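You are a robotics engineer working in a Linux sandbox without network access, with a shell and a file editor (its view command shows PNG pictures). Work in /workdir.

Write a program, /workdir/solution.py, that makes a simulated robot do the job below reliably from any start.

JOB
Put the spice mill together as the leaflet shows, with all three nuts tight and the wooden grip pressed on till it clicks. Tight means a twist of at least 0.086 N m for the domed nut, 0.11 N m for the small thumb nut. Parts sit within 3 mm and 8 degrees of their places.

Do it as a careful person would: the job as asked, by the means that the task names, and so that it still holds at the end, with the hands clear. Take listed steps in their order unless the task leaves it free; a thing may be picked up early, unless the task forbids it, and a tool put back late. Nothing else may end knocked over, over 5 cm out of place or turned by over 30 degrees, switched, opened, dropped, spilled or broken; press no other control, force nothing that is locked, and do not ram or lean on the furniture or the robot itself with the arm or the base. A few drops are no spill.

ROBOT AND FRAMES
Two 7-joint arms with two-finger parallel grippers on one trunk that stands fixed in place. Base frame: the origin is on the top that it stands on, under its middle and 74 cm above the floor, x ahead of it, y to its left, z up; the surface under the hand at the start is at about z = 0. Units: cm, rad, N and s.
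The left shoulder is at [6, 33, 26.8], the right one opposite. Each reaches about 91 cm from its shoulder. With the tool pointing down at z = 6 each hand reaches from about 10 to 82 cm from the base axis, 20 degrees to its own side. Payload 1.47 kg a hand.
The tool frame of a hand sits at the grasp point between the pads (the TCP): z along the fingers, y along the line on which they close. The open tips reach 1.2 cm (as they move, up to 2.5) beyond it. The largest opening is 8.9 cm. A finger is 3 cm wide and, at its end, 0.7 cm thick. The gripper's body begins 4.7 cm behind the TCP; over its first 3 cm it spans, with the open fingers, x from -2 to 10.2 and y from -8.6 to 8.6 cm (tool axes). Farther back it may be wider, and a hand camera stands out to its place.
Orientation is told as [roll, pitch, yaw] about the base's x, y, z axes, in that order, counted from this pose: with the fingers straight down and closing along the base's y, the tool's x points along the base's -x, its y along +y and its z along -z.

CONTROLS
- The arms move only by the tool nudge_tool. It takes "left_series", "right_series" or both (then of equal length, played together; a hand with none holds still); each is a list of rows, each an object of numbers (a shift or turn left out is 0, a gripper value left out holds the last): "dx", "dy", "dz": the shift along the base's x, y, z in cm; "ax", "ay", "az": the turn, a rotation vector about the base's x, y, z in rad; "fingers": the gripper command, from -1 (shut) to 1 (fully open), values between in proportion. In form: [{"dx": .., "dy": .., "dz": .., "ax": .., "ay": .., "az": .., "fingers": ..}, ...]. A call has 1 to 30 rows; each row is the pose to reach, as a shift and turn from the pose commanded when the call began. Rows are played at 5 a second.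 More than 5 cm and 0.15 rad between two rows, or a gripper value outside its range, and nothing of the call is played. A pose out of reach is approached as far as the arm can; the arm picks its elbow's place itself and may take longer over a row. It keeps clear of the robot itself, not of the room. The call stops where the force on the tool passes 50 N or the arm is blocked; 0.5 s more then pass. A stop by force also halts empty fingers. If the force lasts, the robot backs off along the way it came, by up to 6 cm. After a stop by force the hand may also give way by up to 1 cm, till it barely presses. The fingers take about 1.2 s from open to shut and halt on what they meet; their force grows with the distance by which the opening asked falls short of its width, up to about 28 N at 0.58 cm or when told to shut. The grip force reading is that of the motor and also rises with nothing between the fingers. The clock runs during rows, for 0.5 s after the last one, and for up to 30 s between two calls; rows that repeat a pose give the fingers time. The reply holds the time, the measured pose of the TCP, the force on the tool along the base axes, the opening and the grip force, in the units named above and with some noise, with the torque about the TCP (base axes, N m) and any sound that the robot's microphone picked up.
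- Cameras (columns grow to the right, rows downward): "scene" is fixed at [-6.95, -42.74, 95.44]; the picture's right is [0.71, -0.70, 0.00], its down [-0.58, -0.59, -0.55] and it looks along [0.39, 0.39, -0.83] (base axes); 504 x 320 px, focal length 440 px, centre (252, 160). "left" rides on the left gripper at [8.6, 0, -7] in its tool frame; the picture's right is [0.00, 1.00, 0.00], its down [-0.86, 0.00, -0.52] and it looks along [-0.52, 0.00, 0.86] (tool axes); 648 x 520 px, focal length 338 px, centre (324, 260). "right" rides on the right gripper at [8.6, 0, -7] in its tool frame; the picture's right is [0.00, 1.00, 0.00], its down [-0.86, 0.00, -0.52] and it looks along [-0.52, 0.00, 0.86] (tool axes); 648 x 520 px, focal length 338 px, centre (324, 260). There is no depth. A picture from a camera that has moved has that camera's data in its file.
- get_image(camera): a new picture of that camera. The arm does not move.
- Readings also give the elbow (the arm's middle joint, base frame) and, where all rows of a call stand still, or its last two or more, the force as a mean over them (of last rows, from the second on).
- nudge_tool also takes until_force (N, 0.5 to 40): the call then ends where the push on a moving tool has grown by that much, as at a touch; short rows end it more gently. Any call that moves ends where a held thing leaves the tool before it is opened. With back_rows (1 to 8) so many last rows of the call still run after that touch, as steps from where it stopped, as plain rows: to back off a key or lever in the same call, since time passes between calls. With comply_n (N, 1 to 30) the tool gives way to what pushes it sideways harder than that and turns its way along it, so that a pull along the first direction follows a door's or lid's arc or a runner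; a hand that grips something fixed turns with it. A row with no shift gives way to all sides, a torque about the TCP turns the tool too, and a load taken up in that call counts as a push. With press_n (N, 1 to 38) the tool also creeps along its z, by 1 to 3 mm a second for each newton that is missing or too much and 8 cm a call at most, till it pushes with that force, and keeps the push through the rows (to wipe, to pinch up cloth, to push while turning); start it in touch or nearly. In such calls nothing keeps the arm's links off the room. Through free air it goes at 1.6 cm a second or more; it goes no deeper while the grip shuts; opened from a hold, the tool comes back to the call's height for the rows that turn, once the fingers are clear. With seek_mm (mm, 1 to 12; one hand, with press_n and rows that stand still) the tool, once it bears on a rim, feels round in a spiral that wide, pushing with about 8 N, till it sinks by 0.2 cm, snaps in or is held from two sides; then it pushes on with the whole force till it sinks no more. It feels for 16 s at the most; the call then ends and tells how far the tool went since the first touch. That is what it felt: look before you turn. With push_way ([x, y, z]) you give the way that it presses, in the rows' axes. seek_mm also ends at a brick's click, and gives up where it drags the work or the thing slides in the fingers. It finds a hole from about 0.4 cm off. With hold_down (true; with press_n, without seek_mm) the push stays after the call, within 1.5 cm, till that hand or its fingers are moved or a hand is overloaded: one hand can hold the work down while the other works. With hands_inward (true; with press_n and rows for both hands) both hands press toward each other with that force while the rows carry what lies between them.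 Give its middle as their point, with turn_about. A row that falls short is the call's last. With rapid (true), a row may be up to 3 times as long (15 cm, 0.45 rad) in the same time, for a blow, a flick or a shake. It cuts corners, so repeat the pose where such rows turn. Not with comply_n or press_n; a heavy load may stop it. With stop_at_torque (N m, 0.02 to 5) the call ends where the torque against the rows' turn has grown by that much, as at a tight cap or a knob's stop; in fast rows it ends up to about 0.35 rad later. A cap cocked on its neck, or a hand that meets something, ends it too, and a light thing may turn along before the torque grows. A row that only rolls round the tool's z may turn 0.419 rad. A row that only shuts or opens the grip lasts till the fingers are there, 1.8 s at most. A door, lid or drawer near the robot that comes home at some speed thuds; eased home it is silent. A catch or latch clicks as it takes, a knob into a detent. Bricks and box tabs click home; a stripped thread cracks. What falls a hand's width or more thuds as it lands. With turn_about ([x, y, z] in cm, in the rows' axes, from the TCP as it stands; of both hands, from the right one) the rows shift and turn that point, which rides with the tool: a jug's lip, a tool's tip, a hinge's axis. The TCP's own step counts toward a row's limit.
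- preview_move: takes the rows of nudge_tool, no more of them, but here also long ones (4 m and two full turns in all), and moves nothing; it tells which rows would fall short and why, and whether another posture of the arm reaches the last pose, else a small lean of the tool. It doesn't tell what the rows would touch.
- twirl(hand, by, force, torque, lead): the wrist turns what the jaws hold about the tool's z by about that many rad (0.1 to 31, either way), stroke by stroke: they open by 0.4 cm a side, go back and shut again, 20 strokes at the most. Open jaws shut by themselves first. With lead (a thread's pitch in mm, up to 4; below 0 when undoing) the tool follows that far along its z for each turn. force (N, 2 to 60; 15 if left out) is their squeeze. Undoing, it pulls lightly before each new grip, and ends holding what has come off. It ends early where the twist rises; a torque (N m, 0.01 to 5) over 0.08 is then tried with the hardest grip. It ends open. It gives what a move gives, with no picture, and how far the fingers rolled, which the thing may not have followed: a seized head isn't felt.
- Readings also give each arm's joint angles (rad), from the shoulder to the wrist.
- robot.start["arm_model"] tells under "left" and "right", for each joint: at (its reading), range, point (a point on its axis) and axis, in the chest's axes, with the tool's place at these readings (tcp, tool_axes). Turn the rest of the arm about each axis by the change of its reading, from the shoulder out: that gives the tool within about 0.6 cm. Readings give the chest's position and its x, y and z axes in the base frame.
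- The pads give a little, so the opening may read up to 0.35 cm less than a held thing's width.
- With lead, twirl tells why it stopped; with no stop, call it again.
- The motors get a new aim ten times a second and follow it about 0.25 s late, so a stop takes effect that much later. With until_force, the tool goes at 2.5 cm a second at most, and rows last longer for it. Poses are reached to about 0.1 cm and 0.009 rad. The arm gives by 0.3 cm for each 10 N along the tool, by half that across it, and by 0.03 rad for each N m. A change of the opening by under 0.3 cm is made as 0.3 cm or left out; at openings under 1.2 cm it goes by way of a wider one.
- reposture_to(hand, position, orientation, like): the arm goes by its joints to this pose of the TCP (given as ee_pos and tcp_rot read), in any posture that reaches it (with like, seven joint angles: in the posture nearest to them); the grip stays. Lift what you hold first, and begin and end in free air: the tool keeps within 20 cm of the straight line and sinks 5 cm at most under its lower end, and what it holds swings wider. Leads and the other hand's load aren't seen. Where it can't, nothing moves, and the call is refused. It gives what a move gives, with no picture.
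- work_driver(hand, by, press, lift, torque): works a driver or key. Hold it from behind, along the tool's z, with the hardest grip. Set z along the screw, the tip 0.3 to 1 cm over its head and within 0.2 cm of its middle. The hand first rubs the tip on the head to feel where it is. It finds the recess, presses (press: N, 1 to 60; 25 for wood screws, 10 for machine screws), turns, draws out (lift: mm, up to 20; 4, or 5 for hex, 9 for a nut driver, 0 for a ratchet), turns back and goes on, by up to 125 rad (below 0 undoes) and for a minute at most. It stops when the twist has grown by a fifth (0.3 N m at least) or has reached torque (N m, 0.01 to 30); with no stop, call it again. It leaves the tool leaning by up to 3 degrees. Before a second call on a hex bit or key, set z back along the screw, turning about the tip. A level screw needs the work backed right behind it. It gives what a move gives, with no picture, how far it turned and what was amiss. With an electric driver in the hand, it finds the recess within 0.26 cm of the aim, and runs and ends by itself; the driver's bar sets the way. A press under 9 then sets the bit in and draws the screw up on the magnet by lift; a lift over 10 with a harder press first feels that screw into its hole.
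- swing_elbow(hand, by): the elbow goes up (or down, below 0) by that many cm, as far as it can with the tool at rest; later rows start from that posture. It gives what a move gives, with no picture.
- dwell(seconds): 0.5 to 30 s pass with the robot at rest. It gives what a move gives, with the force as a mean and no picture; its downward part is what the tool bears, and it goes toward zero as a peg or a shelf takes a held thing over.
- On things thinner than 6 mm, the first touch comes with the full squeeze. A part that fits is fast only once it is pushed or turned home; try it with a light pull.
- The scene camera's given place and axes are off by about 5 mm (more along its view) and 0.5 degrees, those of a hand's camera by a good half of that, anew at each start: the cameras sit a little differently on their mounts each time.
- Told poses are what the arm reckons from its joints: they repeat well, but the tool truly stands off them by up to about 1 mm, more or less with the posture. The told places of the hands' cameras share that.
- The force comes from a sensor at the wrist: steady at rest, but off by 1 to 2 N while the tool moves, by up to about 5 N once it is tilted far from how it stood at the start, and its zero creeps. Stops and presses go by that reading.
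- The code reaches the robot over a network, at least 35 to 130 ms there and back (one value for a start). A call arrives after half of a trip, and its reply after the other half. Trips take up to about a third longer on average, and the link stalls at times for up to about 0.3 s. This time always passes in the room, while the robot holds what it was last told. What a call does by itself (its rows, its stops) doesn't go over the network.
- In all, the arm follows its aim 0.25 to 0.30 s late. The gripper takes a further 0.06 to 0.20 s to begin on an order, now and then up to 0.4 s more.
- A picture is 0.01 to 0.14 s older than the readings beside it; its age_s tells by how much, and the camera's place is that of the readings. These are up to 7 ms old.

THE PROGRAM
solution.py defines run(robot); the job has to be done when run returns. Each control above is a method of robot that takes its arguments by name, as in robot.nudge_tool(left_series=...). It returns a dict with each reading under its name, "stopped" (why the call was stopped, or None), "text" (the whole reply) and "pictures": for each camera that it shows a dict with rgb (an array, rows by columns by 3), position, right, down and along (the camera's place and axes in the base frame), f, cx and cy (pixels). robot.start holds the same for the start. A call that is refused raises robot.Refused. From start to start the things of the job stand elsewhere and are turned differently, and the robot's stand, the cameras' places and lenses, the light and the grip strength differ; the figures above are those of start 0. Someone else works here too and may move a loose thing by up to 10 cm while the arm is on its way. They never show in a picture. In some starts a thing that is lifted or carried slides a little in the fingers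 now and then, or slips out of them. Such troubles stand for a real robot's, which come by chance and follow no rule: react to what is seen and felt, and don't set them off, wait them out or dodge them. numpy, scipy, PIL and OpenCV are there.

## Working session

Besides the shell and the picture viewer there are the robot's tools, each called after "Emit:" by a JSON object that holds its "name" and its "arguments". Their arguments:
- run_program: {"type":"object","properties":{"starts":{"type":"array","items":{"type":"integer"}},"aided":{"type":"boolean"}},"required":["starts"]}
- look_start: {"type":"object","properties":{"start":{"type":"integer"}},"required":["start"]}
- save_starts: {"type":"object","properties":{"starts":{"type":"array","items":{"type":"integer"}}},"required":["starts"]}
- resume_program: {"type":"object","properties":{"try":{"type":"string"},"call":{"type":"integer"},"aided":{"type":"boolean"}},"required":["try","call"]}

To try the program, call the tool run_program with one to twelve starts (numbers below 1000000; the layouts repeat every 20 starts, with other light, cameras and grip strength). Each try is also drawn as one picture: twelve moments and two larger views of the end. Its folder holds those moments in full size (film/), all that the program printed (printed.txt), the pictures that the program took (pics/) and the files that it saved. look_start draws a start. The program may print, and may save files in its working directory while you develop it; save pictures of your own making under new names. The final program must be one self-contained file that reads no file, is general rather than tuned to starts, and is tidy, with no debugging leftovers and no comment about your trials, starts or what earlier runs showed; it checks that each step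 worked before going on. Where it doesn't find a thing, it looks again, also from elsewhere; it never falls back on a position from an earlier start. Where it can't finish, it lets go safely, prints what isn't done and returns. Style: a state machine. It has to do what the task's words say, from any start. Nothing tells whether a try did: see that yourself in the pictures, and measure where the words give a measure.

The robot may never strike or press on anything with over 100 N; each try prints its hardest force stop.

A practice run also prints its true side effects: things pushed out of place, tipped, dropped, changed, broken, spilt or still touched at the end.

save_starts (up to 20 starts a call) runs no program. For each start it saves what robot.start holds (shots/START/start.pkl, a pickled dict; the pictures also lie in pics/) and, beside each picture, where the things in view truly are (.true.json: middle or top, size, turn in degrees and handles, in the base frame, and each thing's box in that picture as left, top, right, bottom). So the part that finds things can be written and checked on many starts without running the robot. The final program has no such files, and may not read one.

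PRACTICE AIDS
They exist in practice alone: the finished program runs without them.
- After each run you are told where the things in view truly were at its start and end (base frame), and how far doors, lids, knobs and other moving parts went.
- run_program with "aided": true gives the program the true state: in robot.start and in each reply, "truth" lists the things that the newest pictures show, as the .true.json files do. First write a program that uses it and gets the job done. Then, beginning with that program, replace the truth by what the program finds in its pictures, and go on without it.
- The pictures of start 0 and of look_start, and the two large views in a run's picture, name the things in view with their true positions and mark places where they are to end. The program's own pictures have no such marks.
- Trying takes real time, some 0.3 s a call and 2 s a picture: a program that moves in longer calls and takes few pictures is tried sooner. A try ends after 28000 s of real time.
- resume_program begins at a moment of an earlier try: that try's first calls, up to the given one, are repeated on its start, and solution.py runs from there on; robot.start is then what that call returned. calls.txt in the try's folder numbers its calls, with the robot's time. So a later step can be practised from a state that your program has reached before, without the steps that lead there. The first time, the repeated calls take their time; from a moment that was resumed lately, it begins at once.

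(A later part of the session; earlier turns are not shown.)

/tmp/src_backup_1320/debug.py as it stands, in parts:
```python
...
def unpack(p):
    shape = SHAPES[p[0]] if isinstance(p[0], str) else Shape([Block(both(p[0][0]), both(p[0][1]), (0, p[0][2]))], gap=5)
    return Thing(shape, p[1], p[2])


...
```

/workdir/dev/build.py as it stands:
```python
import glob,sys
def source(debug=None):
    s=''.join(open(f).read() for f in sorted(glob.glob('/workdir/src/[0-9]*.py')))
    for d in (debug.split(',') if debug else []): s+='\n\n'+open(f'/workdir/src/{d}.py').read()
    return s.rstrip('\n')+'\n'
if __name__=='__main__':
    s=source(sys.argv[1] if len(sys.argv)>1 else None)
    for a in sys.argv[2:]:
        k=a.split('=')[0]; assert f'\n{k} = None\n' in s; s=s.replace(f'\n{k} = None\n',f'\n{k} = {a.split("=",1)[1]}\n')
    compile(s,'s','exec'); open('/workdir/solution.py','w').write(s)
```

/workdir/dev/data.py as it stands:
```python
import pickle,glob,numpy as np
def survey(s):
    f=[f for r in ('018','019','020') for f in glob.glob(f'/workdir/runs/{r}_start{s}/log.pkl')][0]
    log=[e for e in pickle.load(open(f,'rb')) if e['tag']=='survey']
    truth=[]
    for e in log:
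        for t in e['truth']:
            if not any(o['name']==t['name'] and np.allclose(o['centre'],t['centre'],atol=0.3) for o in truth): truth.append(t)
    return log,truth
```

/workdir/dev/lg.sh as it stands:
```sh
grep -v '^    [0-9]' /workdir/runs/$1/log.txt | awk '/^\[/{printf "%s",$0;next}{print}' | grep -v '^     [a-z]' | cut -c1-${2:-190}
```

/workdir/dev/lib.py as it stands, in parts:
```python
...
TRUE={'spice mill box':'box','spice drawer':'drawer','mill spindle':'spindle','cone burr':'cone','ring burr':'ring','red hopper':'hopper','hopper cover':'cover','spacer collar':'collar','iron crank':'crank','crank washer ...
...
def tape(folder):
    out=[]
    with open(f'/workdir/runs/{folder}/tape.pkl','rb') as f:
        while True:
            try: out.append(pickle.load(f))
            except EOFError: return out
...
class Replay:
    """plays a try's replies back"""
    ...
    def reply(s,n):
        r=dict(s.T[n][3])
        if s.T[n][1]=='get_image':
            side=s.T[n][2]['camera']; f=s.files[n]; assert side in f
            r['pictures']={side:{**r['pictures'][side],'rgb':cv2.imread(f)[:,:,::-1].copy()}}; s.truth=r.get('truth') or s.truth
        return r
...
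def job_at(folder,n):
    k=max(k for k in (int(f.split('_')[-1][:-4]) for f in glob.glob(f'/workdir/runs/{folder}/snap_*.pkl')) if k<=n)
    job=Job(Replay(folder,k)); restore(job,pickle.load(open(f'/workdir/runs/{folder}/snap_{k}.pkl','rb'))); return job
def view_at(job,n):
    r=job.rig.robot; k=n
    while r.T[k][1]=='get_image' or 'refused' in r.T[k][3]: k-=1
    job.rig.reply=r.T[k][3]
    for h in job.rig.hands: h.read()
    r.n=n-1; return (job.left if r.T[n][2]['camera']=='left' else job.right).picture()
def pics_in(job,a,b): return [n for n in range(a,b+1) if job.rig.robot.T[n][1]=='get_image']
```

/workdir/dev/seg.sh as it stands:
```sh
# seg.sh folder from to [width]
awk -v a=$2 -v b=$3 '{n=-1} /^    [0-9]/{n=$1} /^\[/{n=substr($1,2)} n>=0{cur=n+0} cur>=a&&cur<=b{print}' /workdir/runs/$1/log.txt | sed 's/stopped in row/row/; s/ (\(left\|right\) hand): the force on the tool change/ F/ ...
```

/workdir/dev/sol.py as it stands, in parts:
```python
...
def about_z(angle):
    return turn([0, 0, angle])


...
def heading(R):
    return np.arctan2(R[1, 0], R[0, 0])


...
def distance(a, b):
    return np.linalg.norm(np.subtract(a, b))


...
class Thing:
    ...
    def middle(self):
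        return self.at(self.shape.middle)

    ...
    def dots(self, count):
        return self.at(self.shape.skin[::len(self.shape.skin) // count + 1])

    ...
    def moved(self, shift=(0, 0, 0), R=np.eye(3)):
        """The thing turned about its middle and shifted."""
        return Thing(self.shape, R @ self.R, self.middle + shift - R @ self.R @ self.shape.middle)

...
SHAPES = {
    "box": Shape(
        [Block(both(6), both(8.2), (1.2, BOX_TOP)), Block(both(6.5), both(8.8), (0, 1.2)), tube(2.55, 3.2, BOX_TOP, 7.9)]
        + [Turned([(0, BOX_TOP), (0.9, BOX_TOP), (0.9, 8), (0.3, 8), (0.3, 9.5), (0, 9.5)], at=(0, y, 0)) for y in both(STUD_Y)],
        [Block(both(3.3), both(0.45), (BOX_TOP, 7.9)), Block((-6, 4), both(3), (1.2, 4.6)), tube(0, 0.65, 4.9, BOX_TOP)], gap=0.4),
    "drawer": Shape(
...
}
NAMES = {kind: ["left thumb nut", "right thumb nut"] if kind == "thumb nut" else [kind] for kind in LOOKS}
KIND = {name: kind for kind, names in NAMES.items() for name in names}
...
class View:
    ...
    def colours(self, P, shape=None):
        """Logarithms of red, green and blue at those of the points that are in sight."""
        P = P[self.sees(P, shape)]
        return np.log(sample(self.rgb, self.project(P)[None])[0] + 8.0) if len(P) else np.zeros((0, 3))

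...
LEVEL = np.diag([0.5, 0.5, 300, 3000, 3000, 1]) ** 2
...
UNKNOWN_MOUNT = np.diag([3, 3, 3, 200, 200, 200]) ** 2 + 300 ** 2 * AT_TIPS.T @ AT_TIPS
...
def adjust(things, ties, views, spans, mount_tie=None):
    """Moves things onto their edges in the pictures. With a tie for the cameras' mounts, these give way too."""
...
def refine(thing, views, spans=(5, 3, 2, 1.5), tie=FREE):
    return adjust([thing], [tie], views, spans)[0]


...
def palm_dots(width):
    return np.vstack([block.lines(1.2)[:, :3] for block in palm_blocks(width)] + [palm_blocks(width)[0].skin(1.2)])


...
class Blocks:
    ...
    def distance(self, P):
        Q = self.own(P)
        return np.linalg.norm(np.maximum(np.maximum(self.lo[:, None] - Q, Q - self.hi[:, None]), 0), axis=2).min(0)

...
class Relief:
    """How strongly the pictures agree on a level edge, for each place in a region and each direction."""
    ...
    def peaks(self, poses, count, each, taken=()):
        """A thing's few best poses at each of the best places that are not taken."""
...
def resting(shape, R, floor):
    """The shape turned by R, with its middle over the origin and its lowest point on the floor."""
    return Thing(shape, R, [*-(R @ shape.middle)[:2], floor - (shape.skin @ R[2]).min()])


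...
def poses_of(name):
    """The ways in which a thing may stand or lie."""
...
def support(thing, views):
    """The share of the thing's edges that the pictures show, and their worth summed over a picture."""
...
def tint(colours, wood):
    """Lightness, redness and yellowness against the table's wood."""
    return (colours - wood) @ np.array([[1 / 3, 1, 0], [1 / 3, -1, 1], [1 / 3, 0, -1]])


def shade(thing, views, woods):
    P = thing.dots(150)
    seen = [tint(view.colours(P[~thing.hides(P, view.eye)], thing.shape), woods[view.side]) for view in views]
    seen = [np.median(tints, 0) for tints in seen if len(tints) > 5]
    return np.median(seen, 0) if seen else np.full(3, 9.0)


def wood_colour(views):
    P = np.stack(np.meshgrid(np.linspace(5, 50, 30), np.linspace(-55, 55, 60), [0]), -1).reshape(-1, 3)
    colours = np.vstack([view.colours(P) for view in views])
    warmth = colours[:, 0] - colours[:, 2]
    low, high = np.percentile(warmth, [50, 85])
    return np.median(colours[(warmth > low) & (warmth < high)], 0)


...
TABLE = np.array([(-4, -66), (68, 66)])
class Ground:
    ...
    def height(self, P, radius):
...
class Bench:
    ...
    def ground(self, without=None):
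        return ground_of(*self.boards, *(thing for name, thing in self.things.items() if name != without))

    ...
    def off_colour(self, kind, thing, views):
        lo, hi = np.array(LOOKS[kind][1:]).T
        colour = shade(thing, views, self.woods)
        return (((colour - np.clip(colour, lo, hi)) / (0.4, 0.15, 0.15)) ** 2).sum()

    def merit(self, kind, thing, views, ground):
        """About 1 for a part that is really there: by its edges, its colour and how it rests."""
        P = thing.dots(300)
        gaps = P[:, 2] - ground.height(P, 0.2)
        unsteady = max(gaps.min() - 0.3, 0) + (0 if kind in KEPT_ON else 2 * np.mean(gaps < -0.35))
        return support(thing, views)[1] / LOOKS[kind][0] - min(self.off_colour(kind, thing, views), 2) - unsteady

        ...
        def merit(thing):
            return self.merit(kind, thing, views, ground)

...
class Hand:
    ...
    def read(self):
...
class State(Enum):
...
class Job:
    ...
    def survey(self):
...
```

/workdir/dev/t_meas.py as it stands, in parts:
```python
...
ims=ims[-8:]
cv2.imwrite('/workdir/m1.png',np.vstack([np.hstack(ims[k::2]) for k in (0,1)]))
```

```bash
cd /workdir; bash dev/lg.sh 028_start34 200 | grep "left thumb" | sed -n 1,36p | cut -c1-200 | sed 's/left thumb nut/LTN/g; s/cpu [0-9.]*//'
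```

```text
[241 471s] FIND LTN  => CHOOSE  LTN at [ 14.42 -23.62   1.  ] tilt 180 yaw -91 | err [-0.08 -0.02  0.  ] tilt 180 yaw 225
[251 486s] CHOOSE LTN  => GRASP  right seat False cost 4.9 x 0.0 lean 2.55 aside -0.4 depth -0.05 open 2.9 drop 0.00
[251 486s] GRASP LTN  => SET_DOWN  LTN at [ 14.37 -23.68   4.58] tilt 180 yaw -91 | err [-0.13 -0.08  3.58] tilt 180 yaw 225
[258 505s] SET_DOWN LTN  => TROUBLE refused: it found no way there; nothing moved  LTN at [ 14.39 -23.67  25.66] tilt 180 yaw -91 | err [-0.11 -0.07 24.66] tilt 180 yaw 22
[261 508s] RECOVER LTN  => SET_DOWN  LTN at [ 14.39 -23.67  25.66] tilt 180 yaw -91 | err [-0.11 -0.07 24.66] tilt 180 yaw 225
[261 508s] SET_DOWN LTN  => FIND  LTN at [19. -1.  1.] tilt 180 yaw -45 | err [ 4.5 22.6  0. ] tilt 180 yaw 225
[266 521s] FIND LTN  => CHOOSE  LTN at [18.96 -1.04  1.  ] tilt 180 yaw -88 | err [-0.04 -0.04  0.  ] tilt 180 yaw -90
[275 531s] CHOOSE LTN  => GRASP  left seat False cost 5.0 x 0.0 lean 2.55 aside -0.4 depth -0.05 open 2.9 drop 0.00
[275 531s] GRASP LTN  => SET_DOWN  LTN at [18.93 -1.04  4.51] tilt 180 yaw -88 | err [-0.07 -0.04  3.51] tilt 180 yaw -90
[287 567s] SET_DOWN LTN  => TROUBLE refused: it found no way there; nothing moved  LTN at [18.9  -1.08 25.63] tilt 180 yaw -88 | err [-0.1  -0.08 24.63] tilt 180 yaw -90
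[291 571s] RECOVER LTN  => SET_DOWN  LTN at [18.9  -1.08 25.63] tilt 180 yaw -88 | err [-0.1  -0.08 24.63] tilt 180 yaw -90
[291 571s] SET_DOWN LTN  => FIND  LTN at [19. -1.  1.] tilt 180 yaw -75 | err [0. 0. 0.] tilt 180 yaw -90
[296 584s] FIND LTN  => CHOOSE  LTN at [18.8  -1.03  1.  ] tilt 180 yaw 133 | err [-0.2  -0.03  0.  ] tilt 180 yaw -90
[305 594s] CHOOSE LTN  => GRASP  left seat False cost 5.8 x 0.0 lean -2.36 aside -0.7 depth 0.05 open 2.9 drop 0.55
[305 594s] GRASP LTN  => SET_DOWN  LTN at [18.85 -0.99  4.58] tilt 180 yaw 133 | err [-0.15  0.01  3.58] tilt 180 yaw -90
[314 627s] SET_DOWN LTN  => FIND  LTN at [21.   18.    1.88] tilt 90 yaw 0 | err [ 2.   19.    0.88] tilt 180 yaw -90
[321 647s] FIND LTN  => CHOOSE  LTN at [20.87 17.19  1.85] tilt 68 yaw 88 | err [-0.13  0.09  0.05] tilt 67 yaw 96
[330 658s] CHOOSE LTN  => GRASP  left seat False cost 3.9 x 0.0 lean 0.98 aside 0 depth 0.4 open 3.9 drop 0.00
[330 658s] GRASP LTN  => SET_DOWN  LTN at [20.96 17.27  5.33] tilt 67 yaw 89 | err [-0.04  0.17  3.53] tilt 67 yaw 96
[337 677s] SET_DOWN LTN  => FIND  LTN at [19. -7.  1.] tilt 0 yaw 120 | err [ -2.  -24.1  -0.8] tilt 67 yaw 96
[343 696s] FIND LTN  => CHOOSE  LTN at [18.87 -6.9   1.  ] tilt 0 yaw -157 | err [-0.13 -0.    0.  ] tilt 0 yaw 134
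[352 711s] CHOOSE LTN  => GRASP  right seat True cost 0.8 x 0.0 lean 0.00 aside 0 depth 0.6 open 3.9 drop 0.00
[352 711s] GRASP LTN  => TROUBLE the fingers did not close on the LTN  LTN at [18.9  -6.91  1.  ] tilt 0 yaw -157 | err [-0.1  -0.01  0.  ] tilt 0 yaw 134
[363 733s] RECOVER LTN  => FIND  LTN at [18.9  -6.91  1.  ] tilt 0 yaw -157 | err [-0.1  -0.01  0.  ] tilt 0 yaw 134
[365 737s] FIND LTN  => SEARCH  LTN: unknown
[370 744s] SEARCH LTN  => FIND  LTN at [ 10.66 -10.42   1.07] tilt 67 yaw -88 | err [-0.04 -0.02  0.07] tilt 67 yaw 100
[378 752s] FIND LTN  => CHOOSE  LTN at [ 10.65 -10.45   0.96] tilt 66 yaw 155 | err [-0.05 -0.05 -0.04] tilt 67 yaw 100
[384 763s] CHOOSE LTN  => GRASP  right seat False cost 3.7 x 0.0 lean -1.57 aside 0 depth 0.4 open 3.9 drop 0.00
[384 763s] GRASP LTN  => SET_DOWN  LTN at [ 10.66 -10.38   4.54] tilt 66 yaw 155 | err [-0.04  0.02  3.54] tilt 67 yaw 100
[394 799s] SET_DOWN LTN  => FIND  LTN at [ 44.   -29.     1.88] tilt 90 yaw -90 | err [26.2   9.4   0.88] tilt 0 yaw 163
[400 816s] FIND LTN  => CHOOSE  LTN at [ 43.98 -29.02   1.85] tilt 89 yaw -91 | err [-0.02 -0.02 -0.05] tilt 90 yaw -90
[407 824s] CHOOSE LTN  => GRASP  right seat False cost 4.0 x 0.0 lean -0.79 aside -0.4 depth 0.25 open 3.9 drop 0.00
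[407 824s] GRASP LTN  => SET_DOWN  LTN at [ 44.02 -29.07   5.32] tilt 89 yaw -81 | err [ 0.02 -0.07  3.42] tilt 90 yaw -90
[416 847s] SET_DOWN LTN  => FIND  LTN at [ 44.  -29.    1.8] tilt 0 yaw 180 | err [ 0.   0.  -0.1] tilt 90 yaw -90
[420 860s] FIND LTN  => CHOOSE  LTN at [ 43.97 -29.03   1.8 ] tilt 0 yaw -134 | err [-0.03 -0.03 -0.  ] tilt 0 yaw 104
[425 865s] CHOOSE LTN  => GRASP  right seat True cost 1.2 x 0.0 lean 0.00 aside 0 depth 0.6 open 3.9 drop 0.00
```

```bash
cd /workdir; bash dev/seg.sh 028_start29 404 417 150; bash dev/seg.sh 028_start34 352 365 150;  bash dev/seg.sh 028_start25 171 196 150 | grep -v reposture; cat > dev/t_show.py <<'E'
"""overlay the part (as in the snapshot or given by truth) on pictures: folder from to name"""
from lib import *
folder,a,b=sys.argv[1],int(sys.argv[2]),int(sys.argv[3])
job=job_at(folder,a); ims=[]
for n in pics_in(job,a,b):
    v=view_at(job,n); ims.append(cv2.resize(v.rgb[:,:,::-1],(486,390))); cv2.putText(ims[-1],str(n),(5,20),0,0.7,(0,0,255),2)
while len(ims)%3: ims.append(ims[0]*0)
cv2.imwrite('/workdir/m1.png',np.vstack([np.hstack(ims[k:k+3]) for k in range(0,len(ims),3)]))
E
python dev/t_show.py 028_start36 48 66
```

```text
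  => CHOOSE cpu 0.8 right thumb nut at [19.1  -0.99  1.  ] tilt 0 yaw -160 | err [ 0.1   0.01 -0.  ] tilt 0 yaw 168
[404 770s] CHOOSE right thumb nut
  => GRASP cpu 0.2 left seat True cost 0.1 x 0.0 lean 0.00 aside 0 depth 0.6 open 3.9 drop 0.00
[404 770s] GRASP right thumb nut
405 r 6  p 19.71,-1.27,22.06 r -0.00,-0.08,2.79 w 0.38 F 0.3,-1.2,-0.7 Tz -0.020
406 r reposture_to  p 36.73,-30.33,27.36 r -0.03,-0.03,2.48 w 0.38 F 0.2,-1.2,-0.9 Tz -0.020
407 r reposture_to  p 19.97,-55.00,32.01 r 0.00,0.00,2.15 w 0.38 F 0.3,-1.0,-0.6 Tz 0.000
408 l reposture_to  p 38.36,29.72,24.60 r -0.00,0.00,-1.95 w 0.00 F 0.5,-1.0,-0.1 Tz -0.010
409 l reposture_to  p 19.05,-1.01,15.95 r 0.00,0.00,-1.75 w 0.00 F 0.7,-1.0,0.0 Tz -0.020
410 l 6  p 19.17,-0.92,8.03 r -0.00,0.00,-1.75 w 0.00 F 0.3,-0.5,-0.1 Tz -0.010
411 l 2  p 19.17,-0.92,8.03 r -0.00,0.00,-1.75 w 3.88 F 0.1,-0.7,-0.5 Tz -0.010
413 l 3  p 19.09,-1.03,8.01 r -0.00,0.00,-1.75 w 3.88 F 0.4,-0.2,0.0 Tz -0.010
414 l 19 uf=4 p 19.05,-1.00,3.47 r -0.00,0.00,-1.75 w 3.88 F 0.4,-0.8,-0.3 Tz -0.010
415 l 2  p 19.05,-1.00,3.47 r -0.00,0.00,-1.75 w 0.00 F 0.4,-1.0,-0.2 Tz -0.010
  => TROUBLE the fingers did not close on the right thumb nut cpu 0.1 right thumb nut at [19.06 -1.    1.  ] tilt 0 yaw -160 | err [ 0.06  0.   -0.  ]
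[415 793s] RECOVER right thumb nut
416 l 2  p 19.05,-1.00,3.47 r -0.00,0.00,-1.75 w 0.80 F 0.4,-0.7,-0.2 Tz -0.010
417 l 11 uf=8 p 19.02,-0.99,8.51 r -0.00,0.00,-1.75 w 0.80 F 0.0,-0.7,-0.3 Tz -0.020
  => FIND cpu 0.0 right thumb nut at [19.06 -1.    1.  ] tilt 0 yaw -160 | err [ 0.06  0.   -0.  ] tilt 0 yaw 168
[417 797s] FIND right thumb nut
  => CHOOSE cpu 1.7 left thumb nut at [18.87 -6.9   1.  ] tilt 0 yaw -157 | err [-0.13 -0.    0.  ] tilt 0 yaw 134
[352 711s] CHOOSE left thumb nut
  => GRASP cpu 0.5 right seat True cost 0.8 x 0.0 lean 0.00 aside 0 depth 0.6 open 3.9 drop 0.00
[352 711s] GRASP left thumb nut
353 l 6  p 22.03,-7.03,22.07 r -0.00,-0.28,-3.14 w 0.41 F 0.0,-0.8,0.1 Tz -0.040
354 l reposture_to  p 40.53,29.03,28.74 r 0.08,-0.13,-2.67 w 0.41 F 0.0,-1.0,0.1 Tz -0.030
355 l reposture_to  p 19.95,54.94,31.99 r 0.00,0.00,-2.15 w 0.41 F 0.1,-0.8,0.2 Tz -0.020
356 r reposture_to  p 34.83,-31.34,23.96 r -0.00,-0.00,2.32 w 0.43 F -0.2,-0.1,-0.2 Tz -0.020
357 r reposture_to  p 18.80,-6.95,15.93 r -0.00,0.00,2.50 w 0.41 F -0.1,-0.4,-0.1 Tz -0.020
358 r 6  p 18.93,-6.90,8.06 r 0.00,-0.00,2.50 w 0.43 F -0.1,-0.2,0.2 Tz -0.020
359 r 2  p 18.93,-6.90,8.06 r 0.00,-0.00,2.50 w 3.92 F 0.2,0.0,0.1 Tz -0.020
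361 r 3  p 18.93,-6.90,8.06 r 0.00,-0.00,2.50 w 3.92 F 0.0,-0.2,0.1 Tz -0.020
362 r 19 uf=4 p 18.86,-6.86,3.46 r 0.00,-0.00,2.50 w 3.92 F 0.1,-0.2,0.3 Tz -0.020
363 r 2  p 18.85,-6.87,3.45 r 0.00,-0.00,2.50 w 0.00 F 0.1,0.0,0.4 Tz -0.020
  => TROUBLE the fingers did not close on the left thumb nut cpu 0.2 left thumb nut at [18.9  -6.91  1.  ] tilt 0 yaw -157 | err [-0.1  -0.01  0.  ] t
[363 733s] RECOVER left thumb nut
364 r 2  p 18.85,-6.87,3.45 r 0.00,-0.00,2.50 w 0.81 F 0.0,-0.1,0.5 Tz -0.020
365 r 10 uf=8 p 18.82,-6.94,8.44 r 0.00,-0.00,2.50 w 0.81 F 0.0,0.0,0.2 Tz -0.030
  => FIND cpu 0.0 left thumb nut at [18.9  -6.91  1.  ] tilt 0 yaw -157 | err [-0.1  -0.01  0.  ] tilt 0 yaw 134
[365 737s] FIND left thumb nut
  => NEXT_PART cpu 0.3 cone at [39.88  2.16  8.23] tilt 0 yaw -152 | err [ 0.08 -0.14  0.03] tilt 0 yaw 183
[171 313s] NEXT_PART cone
  => FIND cpu 0.0
[171 313s] FIND ring
172 l 7  p 40.15,2.19,27.97 r -0.01,-0.66,3.12 w 5.92 F -0.2,-0.5,-0.3 Tz -0.070
174 l 8  p 47.75,32.17,14.42 r 0.00,-0.28,-3.14 w 5.92 F -0.6,-0.5,0.3 Tz -0.040
175 l 2  p 47.73,32.19,14.40 r 0.00,-0.28,-3.13 w 0.44 F -0.3,-0.2,-0.2 Tz 0.000
  => CHOOSE cpu 1.1 ring at [43.32 31.58  1.8 ] tilt 0 yaw 62 | err [-0.08 -0.12  0.  ] tilt 0 yaw 64
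[178 324s] CHOOSE ring
  => GRASP cpu 13.6 left seat True cost 0.8 x 0.0 lean -0.59 aside 0.7 depth 0.25 open 6.5 drop 0.00
[178 324s] GRASP ring
179 l 3  p 44.39,36.21,16.06 r 0.00,-0.28,-1.75 w 0.44 F -0.2,-0.2,-0.5 Tz 0.030
181 l 6  p 43.77,31.56,8.23 r 0.00,-0.59,-3.11 w 0.44 F -0.9,-0.2,0.4 Tz -0.030
182 l 2  p 43.77,31.57,8.20 r 0.00,-0.58,-3.11 w 6.60 F -0.8,-0.2,0.0 Tz -0.030
184 l 3  p 43.93,31.63,8.27 r 0.00,-0.59,-3.12 w 6.60 F -1.4,-0.4,1.3 Tz -0.040
185 l 16 uf=4 p 44.00,31.62,8.09 r -0.00,-0.58,-3.11 w 6.60 F -0.9,-0.3,-0.2 Tz -0.040 STOP row 3 Fd 
  => TROUBLE the fingers met something beside the ring cpu 0.1 ring at [43.32 31.59  1.8 ] tilt 0 yaw 62 | err [-0.08 -0.11  0.  ] tilt 0 yaw 64
[185 349s] RECOVER ring
186 l 2  p 43.94,31.69,8.12 r -0.00,-0.59,-3.11 w 7.40 F -0.3,-0.4,-0.4 Tz -0.050
187 l 11 uf=8 p 43.87,31.62,13.13 r -0.00,-0.59,-3.11 w 7.40 F -0.7,-0.2,-0.3 Tz -0.030
  => FIND cpu 0.0 ring at [43.32 31.59  1.8 ] tilt 0 yaw 62 | err [-0.08 -0.11  0.  ] tilt 0 yaw 64
[187 353s] FIND ring
189 l 2  p 47.69,32.14,14.41 r 0.00,-0.28,-3.14 w 0.48 F -0.5,-0.2,-0.4 Tz -0.010
  => CHOOSE cpu 1.1 ring at [43.34 31.54  1.8 ] tilt 0 yaw 62 | err [-0.06 -0.16  0.  ] tilt 0 yaw 64
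[192 358s] CHOOSE ring
  => GRASP cpu 7.8 left seat True cost 1.1 x 0.0 lean -0.59 aside 0.7 depth 0.25 open 6.5 drop 0.00
[192 358s] GRASP ring
194 l 2  p 43.86,31.27,8.23 r 0.00,-0.59,2.65 w 6.53 F -0.2,-0.3,0.0 Tz -0.050
196 l 3  p 43.79,31.33,8.24 r 0.00,-0.59,2.66 w 6.53 F -0.1,-0.2,-0.1 Tz -0.040
```

View /workdir/m1.png

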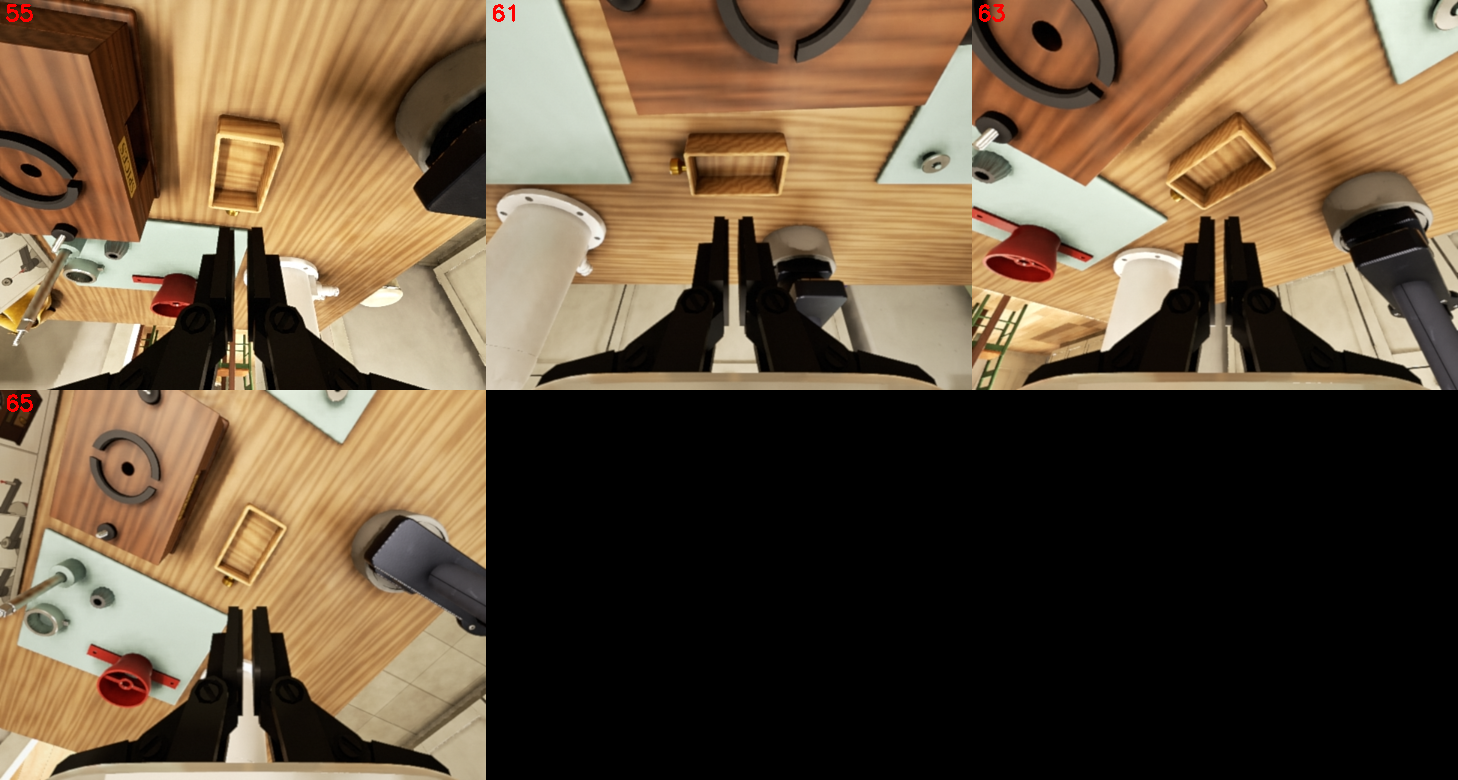

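```bash
cd /workdir; export OMP_NUM_THREADS=1 OPENBLAS_NUM_THREADS=1; cat > dev/t_x.py <<'E'
from lib import *
job=job_at('028_start36',48); b=job.bench
th=Thing(SHAPES['drawer'],about_z(-np.pi/2),[17,10,0]); th=resting(SHAPES['drawer'],about_z(-np.pi/2),0).moved([17,9.9,0])
b.things.pop('drawer')
for ns in ([55,61],[63,65],[55,61,63,65]):
    vs=[view_at(job,n) for n in ns]; t=refine(th,vs,(5,3,2,1.5),LEVEL)
    print(ns,t.middle,support(t,vs),b.merit('drawer',t,vs,b.ground()),b.off_colour('drawer',t,vs),shade(t,vs,b.woods),[np.round(support(t,[v]),2) for v in vs])
job=job_at('028_start25',184); b=job.bench
v=view_at(job,183); h=job.left
r=job.rig.robot; job.rig.reply=r.T[185][3]; h.read()
P=palm_dots(6.6)@h.R.T+h.p
g=b.ground('ring')
k=np.argsort(P[:,2]-g.height(P,0.9))[:3]; print(P[k],(P[:,2]-g.height(P,0.9))[k])
for t in r.truth: print(t['name'],t['centre'],t.get('size'),t.get('yaw'),t.get('tilt'))
print({n:np.round(t.middle,1) for n,t in b.things.items()})
print(job.rig.reply['left_ft_torque'],job.rig.reply['text'][:400])
E
python dev/t_x.py; python dev/t_show.py 028_start25 171 184
```

```text
[55, 61] [16.93  9.8   1.6 ] (np.float64(0.6852434520298126), np.float64(18.630795957274906)) -1.1128192401297663 2.140576611538558 [-0.74  0.24  0.36] [array([ 0.73, 16.17]), array([ 0.64, 14.89])]
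[63, 65] [16.91  9.97  1.6 ] (np.float64(0.705019991105853), np.float64(21.5791702404075)) 0.9647242703698617 0.06285526488763811 [-0.26  0.09  0.18] [array([ 0.65, 15.12]), array([ 0.75, 20.85])]
[55, 61, 63, 65] [16.91  9.93  1.6 ] (np.float64(0.6700248919839112), np.float64(21.317093754095445)) 0.9763363223545989 0.038763380221374724 [-0.27  0.08  0.16] [array([ 0.62, 12.93]), array([ 0.65, 15.26]), array([ 0.65, 14.88]), array([ 0.75, 20.88])]
[[48.48 40.34 13.81]
 [49.08 40.36 14.72]
 [56.28 30.17  7.55]] [6.31 7.22 7.55]
spice mill box [39.9, 2.3, 4.8] [17.6, 13.0, 9.5] -92.0 0
spice drawer [37.8, 2.4, 2.8] [5.6, 11.0, 3.2] -91.0 0
mill spindle [39.8, 2.3, 11.5] [1.2, 1.2, 13.3] -158.0 0
cone burr [39.8, 2.3, 8.2] [3.1, 3.1, 2.0] 93.0 0
ring burr [43.4, 31.7, 1.8] [4.8, 6.2, 2.0] -26.0 0
red hopper [28.0, 32.0, 3.3] [15.8, 7.8, 5.0] 0.0 0
hopper cover [34.2, -30.3, 2.1] [7.8, 7.8, 2.6] -147.0 0
spacer collar [32.8, -21.0, 1.3] [2.6, 2.6, 1.0] 51.0 0
iron crank [47.5, -19.9, 1.6] [10.6, 2.2, 2.4] 88.0 41
crank washer [22.5, -15.0, 2.0] [2.3, 2.3, 0.3] -90.0 0
small thumb nut [16.9, -33.7, 1.0] [2.2, 2.2, 2.0] -145.0 67
domed nut [28.2, -15.3, 1.9] [2.6, 2.6, 2.2] -161.0 0
wooden crank grip [42.3, -20.6, 2.1] [2.6, 2.6, 3.5] -92.0 90
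burr board [32.5, 26.5, 1.9] [22.0, 28.0, 3.8] -90.0 0
yellow napkin [59.1, 47.2, 2.1] None None None
spice mill leaflet [60.3, 11.0, 13.3] [42.0, 19.3, 26.5] -95.0 0
{'leaflet': array([ 55.9, -29. ,  13.3]), 'holder': array([41.4, 19.2,  2.3]), 'rails': array([ 42.5, -20.1,   1.2]), 'peg': array([ 22.5, -15.1,   1.6]), 'napkin 8': array([59.7, 46.9,  3.8]), 'hopper': array([27.9, 31.9,  3.5]), 'cover': array([ 34.2, -30.4,   2.2]), 'crank': array([49. , 20.5,  1.7]), 'washer': array([ 22.5, -15. ,   2. ]), 'ring': array([43.3, 31.6,  1.8]), 'collar': array([ 32.8, -21.1,   1.4]), 'domed nut': array([ 28.3, -15.3,   2. ]), 'left thumb nut': array([  9.3, -22.9,   1. ]), 'right thumb nut': array([ 16.9, -33.8,   1. ]), 'grip': array([ 42.4, -20.6,   2.2]), 'drawer': array([37.7,  2.2,  2.8]), 'spindle': array([39.9,  2.1, 11.6]), 'cone': array([39.9,  2.2,  8.2]), 'box': array([39.8,  2.1,  4.8])}
[0.04, -0.03, -0.04] clock: 348.6
left_ee_pos: [44.0, 31.62, 8.09]
left_tcp_rot: [-0.002, -0.584, -3.112]
left_ft_force: [-0.9, -0.3, -0.2]
left_ft_torque: [0.04, -0.03, -0.04]
left_grip_width: 6.6
left_gripper_force: 0.1
left_joint angles: [0.051, 0.384, -0.033, 1.984, 0.038, 1.358, 0.026]
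left_elbow: [21.8, 32.41, 51.99]
right_ee_pos: [19.99, -54.99, 31.99]
right_tcp_rot: [-0.003, 0.0, 2.147]
right_ft_force: [0.1, 0
```

View /workdir/m1.png

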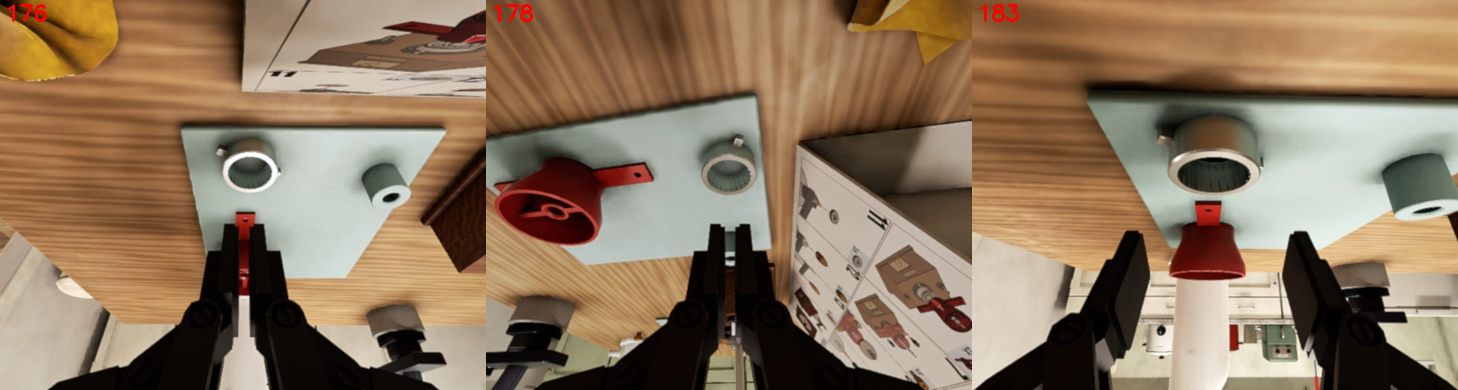

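```bash
cd /workdir; export OMP_NUM_THREADS=1 OPENBLAS_NUM_THREADS=1; cat dev/data.py; cat dev/t_survey.py | head -40; cat > dev/t_x.py <<'E'
from lib import *
for f in sorted(glob.glob('/workdir/runs/02[0-9]_start*')):
    name=f.split('/')[-1]
    sn=sorted(glob.glob(f+'/snap_*.pkl'),key=lambda s:int(s.split('_')[-1][:-4]))
    if not sn: continue
    s=pickle.load(open(sn[0],'rb')); n=int(sn[0].split('_')[-1][:-4])
    if n>80: continue
    tr={}
    for e in tape(name):
        if e[0]>n: break
        for t in e[3].get('truth') or []: tr[t['name']]=t
    if 'spice mill leaflet' not in tr: continue
    l=unpack(s['things']['leaflet']); t=tr['spice mill leaflet']; mid=np.mean([b[2] for b in s['boards']],0)
    print(name,'true',t['centre'],t['yaw']+90,'rel',np.round(np.array(t['centre'])-mid,1)[:2],'mid',np.round(mid[:2],1),'err',np.round(l.middle-t['centre'],1),round(np.degrees(heading(l.R))),[np.round(unpack(v).middle[:2]) for k,v in s['things'].items() if 'napkin' in k],[(k,v['centre'][:2]) for k,v in tr.items() if k not in TRUE])
E
python dev/t_x.py
```

```text
import pickle,glob,numpy as np
def survey(s):
    f=[f for r in ('018','019','020') for f in glob.glob(f'/workdir/runs/{r}_start{s}/log.pkl')][0]
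    log=[e for e in pickle.load(open(f,'rb')) if e['tag']=='survey']
    truth=[]
    for e in log:
        for t in e['truth']:
            if not any(o['name']==t['name'] and np.allclose(o['centre'],t['centre'],atol=0.3) for o in truth): truth.append(t)
    return log,truth
from lib import *
def folder_of(s): return [f.split('/')[-1] for f in glob.glob(f'/workdir/runs/02[23]_start{s}')][0]
def truth_of(r):
    truth=[]
    for e in r.T.values():
        for t in e[3].get('truth') or []:
            if not any(o['name']==t['name'] and np.allclose(o['centre'],t['centre'],atol=0.3) for o in truth): truth.append(t)
    return truth
if __name__=='__main__':
  for s in map(int,sys.argv[1:]):
    r=Replay(folder_of(s),0); r.start=r.T[0][3]; job=Job(r); job.visits[State.SURVEY]=1; t0=time.time(); st=job.survey(); tr=truth_of(r); out=[]
    pickle.dump(snapshot(job),open(f'/tmp/survey{s}.pkl','wb'))
    for n,k in KIND.items():
        if n not in job.things: out.append(n+' MISSING'); continue
        e,tt=err(tr,k,job.things[n]); out+=[f'{n} ERR{e:.1f}']*bool(e>.7)
    print(s,st.name,round(time.time()-t0),'box',round(err(tr,'box',job.bench.box)[0],2),[(h.mount*[1,1,1,100,100,100]).round(2).tolist() for h in job.rig.hands],out,flush=True)
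021_start0 true [58.4, 9.3, 13.3] -1.0 rel [25.9  7.4] mid [32.5  1.9] err [-0.1 -0.1 -0. ] -1 [array([59., 46.])] [('yellow napkin', [59.1, 47.2])]
021_start6 true [58.0, 21.0, 13.3] 0.0 rel [25.4  9. ] mid [32.6 12. ] err [-0.2  8.5 -0. ] 0 [array([58., 56.])] [('yellow napkin', [59.1, 57.2])]
022_start0 true [58.4, 9.3, 13.3] -1.0 rel [25.9  7.4] mid [32.5  1.9] err [-0.1 -0.1 -0. ] -1 [array([59., 47.])] [('yellow napkin', [59.1, 47.2])]
022_start1 true [58.0, 21.0, 13.3] 0.0 rel [25.6  9.1] mid [32.4 11.9] err [-0.4  0.4 -0. ] 0 [array([59., 55.])] [('yellow napkin', [59.1, 57.2])]
022_start10 true [53.0, 11.0, 13.3] 0.0 rel [25.6  9. ] mid [27.4  2. ] err [-0.4  0.1 -0. ] 0 [array([55., 48.])] [('yellow napkin', [54.1, 47.2])]
022_start11 true [53.0, 16.0, 13.3] 0.0 rel [25.5  9. ] mid [27.5  7. ] err [-0.3  0.8 -0. ] 0 [array([55., 52.])] [('yellow napkin', [54.1, 52.2])]
022_start2 true [58.0, 21.0, 13.3] 0.0 rel [25.5  9. ] mid [32.5 12. ] err [-0.3  0.5 -0. ] 0 [array([60., 56.])] [('yellow napkin', [59.1, 57.2])]
022_start3 true [58.0, 21.0, 13.3] 0.0 rel [25.4  9. ] mid [32.6 12. ] err [-0.1  0.9 -0. ] 0 [array([60., 55.])] [('yellow napkin', [59.1, 57.2])]
022_start4 true [58.0, 16.0, 13.3] 0.0 rel [25.4  9.1] mid [32.6  6.9] err [-0.2  0.8 -0. ] 0 [array([60., 52.])] [('yellow napkin', [59.1, 52.2])]
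022_start5 true [58.0, 11.0, 13.3] 0.0 rel [25.5  9.1] mid [32.5  1.9] err [-0.1  0.1 -0. ] 1 [array([59., 47.])] [('yellow napkin', [59.1, 47.2])]
022_start7 true [58.0, 11.0, 13.3] 0.0 rel [25.5  9. ] mid [32.5  2. ] err [-0.3  0.6 -0. ] 0 [array([60., 47.])] [('yellow napkin', [59.1, 47.2])]
022_start9 true [58.5, 5.0, 13.3] 0.0 rel [26.1  8. ] mid [32.4 -3. ] err [-0.2 -0.6 -0. ] 0 [array([60., 42.])] [('yellow napkin', [59.1, 42.2])]
023_start12 true [53.0, 16.0, 13.3] 0.0 rel [25.4  9.1] mid [27.6  6.9] err [-0.2  0.7 -0. ] 0 [array([55., 52.])] [('yellow napkin', [54.1, 52.2])]
023_start13 true [58.2, 12.5, 13.3] 1.0 rel [25.7 10.5] mid [32.5  2. ] err [-0.1  0.3 -0. ] 1 [array([59., 47.])] [('yellow napkin', [59.1, 47.2])]
023_start14 true [58.1, 11.5, 13.3] 0.0 rel [25.5  9.5] mid [32.6  2. ] err [-0.   0.1 -0. ] 0 [array([60., 47.])] [('yellow napkin', [59.1, 47.2])]
023_start15 true [58.7, 19.5, 13.3] 0.0 rel [26.2  7.5] mid [32.5 12. ] err [-0.2 -0.2 -0. ] 0 [array([60., 56.])] [('yellow napkin', [59.1, 57.2])]
023_start16 true [53.0, 16.0, 13.3] 1.0 rel [25.5  9. ] mid [27.5  7. ] err [-0.3  0.6 -0. ] 1 [array([55., 52.])] [('yellow napkin', [54.1, 52.2])]
023_start17 true [58.4, 12.0, 13.3] 0.0 rel [25.8 10. ] mid [32.6  2. ] err [-0.1  0.8 -0. ] 0 [array([61., 47.])] [('yellow napkin', [59.1, 47.2])]
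023_start18 true [58.0, -9.0, 13.3] 0.0 rel [25.6  9. ] mid [ 32.4 -18. ] err [-0.3 -0.2 -0. ] 0 [array([60., 28.])] [('yellow napkin', [59.1, 27.2])]
023_start19 true [53.4, 12.2, 13.3] -1.0 rel [25.9  5. ] mid [27.5  7.2] err [-0.3  0.3 -0. ] -1 [array([56., 52.])] [('yellow napkin', [54.1, 52.2])]
024_start0 true [58.4, 9.3, 13.3] -1.0 rel [25.9  7.4] mid [32.5  1.9] err [-0.1 -0.1 -0. ] -1 [array([60., 47.])] [('yellow napkin', [59.1, 47.2])]
024_start2 true [58.0, 21.0, 13.3] 0.0 rel [25.6  9. ] mid [32.4 12. ] err [-0.4  0.2 -0. ] 1 [array([56., 55.])] [('yellow napkin', [59.1, 57.2])]
024_start4 true [58.0, 16.0, 13.3] 0.0 rel [25.4  9. ] mid [32.6  7. ] err [-0.1  0.7 -0. ] 0 [array([60., 51.])] [('yellow napkin', [59.1, 52.2])]
024_start7 true [58.0, 11.0, 13.3] 0.0 rel [25.5  9. ] mid [32.5  2. ] err [-0.2  0.2 -0. ] 0 [array([60., 47.])] [('yellow napkin', [59.1, 47.2])]
024_start9 true [58.5, 5.0, 13.3] 0.0 rel [26.1  8. ] mid [32.4 -3. ] err [-0.2 -0.3 -0. ] 0 [array([60., 42.])] [('yellow napkin', [59.1, 42.2])]
028_start20 true [58.4, 9.3, 13.3] -1.0 rel [25.9  7.3] mid [32.5  2. ] err [-0.3  0.  -0. ] -1 [array([60., 47.])] [('yellow napkin', [59.1, 47.2])]
028_start23 true [58.0, 21.0, 13.3] 0.0 rel [25.5  9. ] mid [32.5 12. ] err [-0.3  0.4 -0. ] 0 [array([60., 55.])] [('yellow napkin', [59.1, 57.2])]
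028_start25 true [58.0, 11.0, 13.3] 0.0 rel [25.5  9.1] mid [32.5  1.9] err [ -2.1 -40.   -0. ] 1 [array([60., 47.])] [('yellow napkin', [59.1, 47.2])]
028_start27 true [58.0, 11.0, 13.3] 0.0 rel [25.6  9.1] mid [32.4  1.9] err [-0.3 -0.1 -0. ] 0 [array([59., 47.])] [('yellow napkin', [59.1, 47.2])]
028_start29 true [58.5, 5.0, 13.3] 0.0 rel [26.   7.9] mid [32.5 -2.9] err [-0.1 -0.4 -0. ] 0 [array([60., 42.])] [('yellow napkin', [59.1, 42.2])]
028_start30 true [53.0, 11.0, 13.3] 0.0 rel [25.6  9. ] mid [27.4  2. ] err [-0.5  0.  -0. ] -1 [array([54., 48.])] [('yellow napkin', [54.1, 47.2])]
028_start32 true [53.0, 16.0, 13.3] 0.0 rel [25.6  9. ] mid [27.4  7. ] err [-0.5  0.4 -0. ] 0 [array([55., 52.])] [('yellow napkin', [54.1, 52.2])]
028_start33 true [58.2, 12.5, 13.3] 1.0 rel [25.7 10.5] mid [32.5  2. ] err [-0.1  0.5 -0. ] 1 [array([61., 47.])] [('yellow napkin', [59.1, 47.2])]
028_start34 true [58.1, 11.5, 13.3] 0.0 rel [25.6  9.4] mid [32.5  2.1] err [-0.3  0.2 -0. ] 0 [array([59., 47.])] [('yellow napkin', [59.1, 47.2])]
028_start36 true [53.0, 16.0, 13.3] 1.0 rel [25.6  8.9] mid [27.4  7.1] err [-0.3 -0.3 -0. ] 0 [array([55., 52.])] [('yellow napkin', [54.1, 52.2])]
028_start37 true [58.4, 12.0, 13.3] 0.0 rel [25.9 10. ] mid [32.5  2. ] err [-0.2  0.4 -0. ] 0 [array([60., 47.])] [('yellow napkin', [59.1, 47.2])]
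028_start38 true [58.0, -9.0, 13.3] 0.0 rel [25.5  9. ] mid [ 32.5 -18. ] err [-0.2 -0.3 -0. ] 0 [array([60., 28.])] [('yellow napkin', [59.1, 27.2])]
```

```bash
cd /workdir; export OMP_NUM_THREADS=1 OPENBLAS_NUM_THREADS=1; cat > dev/t_x.py <<'E'
from lib import *
class Stop(Exception): pass
def ff(self, views):
    self.woods = {side: wood_colour([view for view in views if view.side == side]) for side in ("left", "right")}
    relief = Relief(views, *TABLE, 0.4)
    (box,), = relief.peaks(poses_of("box"), 1, 1)
    boards = [board for board, in relief.peaks(poses_of("board"), 40, 1, [box]) if shade(board, views, self.woods)[2] < -0.2]
    boards = boards[:1] + [board for board in boards if distance(board.t, boards[0].t) > 22][:1]
    box, *self.boards = adjust([box, *boards], [LEVEL] * 3, views, (8, 6, 4, 3, 2, 1.5), UNKNOWN_MOUNT)
    for l, in relief.peaks(poses_of("leaflet"), 14, 1, [box, *self.boards]):
        l=refine(l,views,tie=LEVEL)
        P=l.dots(400); T=np.vstack([tint(v.colours(P),self.woods[v.side]) for v in views])
        print('  ',np.round(l.middle[:2],1),np.round(support(l,views),2),shade(l,views,self.woods),len(T),np.round(np.mean((T[:,2]<-0.18)&(T[:,1]<-0.1)&(T[:,0]>-0.6)),2))
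    raise Stop
Bench.find_fixtures=ff
for f in sys.argv[1:]:
    r=Replay(f,0); r.start=r.T[0][3]; job=Job(r); job.visits[State.SURVEY]=1; print(f)
    try: job.survey()
    except Stop: pass
E
python dev/t_x.py 028_start25 028_start38 028_start32
```

```text
028_start25
   [57.9 11.1] [0.42 4.09] [ 0.28 -0.2  -0.28] 635 0.71
   [ 55.9 -29. ] [0.47 6.48] [ 0.07 -0.05 -0.04] 806 0.19
   [ 56.  -22.6] [0.4  3.54] [ 0.08 -0.04 -0.04] 825 0.18
   [ 55.9 -24.8] [0.4  3.72] [ 0.08 -0.03 -0.04] 826 0.18
   [ 55.5 -31.2] [0.47 6.7 ] [ 0.06 -0.05 -0.03] 803 0.19
   [57.9 12.4] [0.41 3.37] [ 0.18 -0.18 -0.26] 644 0.65
   [ 27.2 -33.3] [ 0.29 -0.77] [ 0.17 -0.08 -0.12] 1364 0.49
   [27.2 37.2] [0.33 1.65] [ 0.05 -0.02 -0.04] 1280 0.38
   [ 57.5 -14.2] [0.31 0.33] [ 0.12 -0.05 -0.04] 688 0.21
   [57.8 17.7] [0.33 0.9 ] [ 0.15 -0.17 -0.25] 696 0.58
   [ 55.9 -28.7] [0.46 5.9 ] [ 0.09 -0.05 -0.03] 808 0.19
   [57.9 15.6] [0.34 1.48] [ 0.19 -0.18 -0.26] 677 0.62
   [57.7 19.8] [0.37 2.72] [ 0.02 -0.13 -0.22] 715 0.57
   [57.9 10.1] [0.36 2.33] [ 0.21 -0.2  -0.27] 625 0.7
028_start38
   [57.8 -9.3] [ 0.7  14.66] [ 0.23 -0.18 -0.28] 613 0.71
   [57.8 -7.9] [ 0.63 12.73] [ 0.19 -0.17 -0.26] 598 0.68
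   [ 57.8 -10.3] [ 0.62 11.49] [ 0.26 -0.18 -0.28] 620 0.71
   [ 57.8 -13.6] [0.54 8.45] [ 0.17 -0.16 -0.24] 648 0.65
   [57.8 -0.5] [0.52 8.66] [ 0.03 -0.14 -0.22] 598 0.58
   [ 57.8 -18. ] [0.53 8.01] [ 0.11 -0.1  -0.19] 691 0.54
   [57.8 -5.5] [0.52 8.67] [ 0.08 -0.16 -0.23] 605 0.66
   [ 56.8 -34.7] [0.48 6.33] [ 0.09 -0.06 -0.11] 723 0.38
   [57.8 -4. ] [0.49 7.34] [ 0.1  -0.16 -0.24] 602 0.63
   [ 56.7 -30.9] [0.41 3.81] [ 0.08 -0.07 -0.12] 755 0.4
   [ 57.8 -15.1] [0.52 7.87] [ 0.08 -0.15 -0.22] 667 0.6
   [ 56.8 -28.9] [0.42 4.15] [ 0.08 -0.07 -0.09] 763 0.4
   [ 56.8 -26.6] [0.44 5.03] [ 0.13 -0.07 -0.09] 777 0.42
   [57.8  0.6] [0.5  8.17] [-0.02 -0.14 -0.21] 594 0.54
028_start32
   [52.5 16.4] [ 0.71 15.14] [ 0.24 -0.19 -0.25] 931 0.75
   [52.5 17.7] [ 0.64 12.94] [ 0.14 -0.17 -0.23] 934 0.68
   [52.5 24.7] [ 0.66 12.71] [ 0.15 -0.17 -0.23] 957 0.64
   [52.7 15.4] [0.57 9.94] [ 0.23 -0.18 -0.24] 899 0.74
   [52.5 19.4] [ 0.58 10.17] [ 0.18 -0.18 -0.24] 945 0.69
   [52.5 12.7] [0.57 9.88] [ 0.24 -0.18 -0.24] 882 0.69
   [52.6  7.4] [0.54 9.37] [ 0.2  -0.18 -0.24] 842 0.62
   [52.5 10.4] [0.51 7.54] [ 0.11 -0.17 -0.23] 862 0.68
   [52.5 21.5] [0.56 9.09] [ 0.23 -0.18 -0.24] 960 0.66
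   [52.5 25.9] [ 0.59 11.13] [ 0.13 -0.17 -0.23] 948 0.62
   [52.5 28.1] [ 0.58 11.01] [ 0.12 -0.16 -0.24] 931 0.61
   [52.5  4.4] [0.44 5.8 ] [ 0.16 -0.15 -0.21] 843 0.55
   [52.5 32.7] [ 0.57 11.04] [-0.   -0.17 -0.21] 878 0.57
   [51.7 -9.7] [0.38 2.77] [ 0.06 -0.04 -0.05] 885 0.28
```

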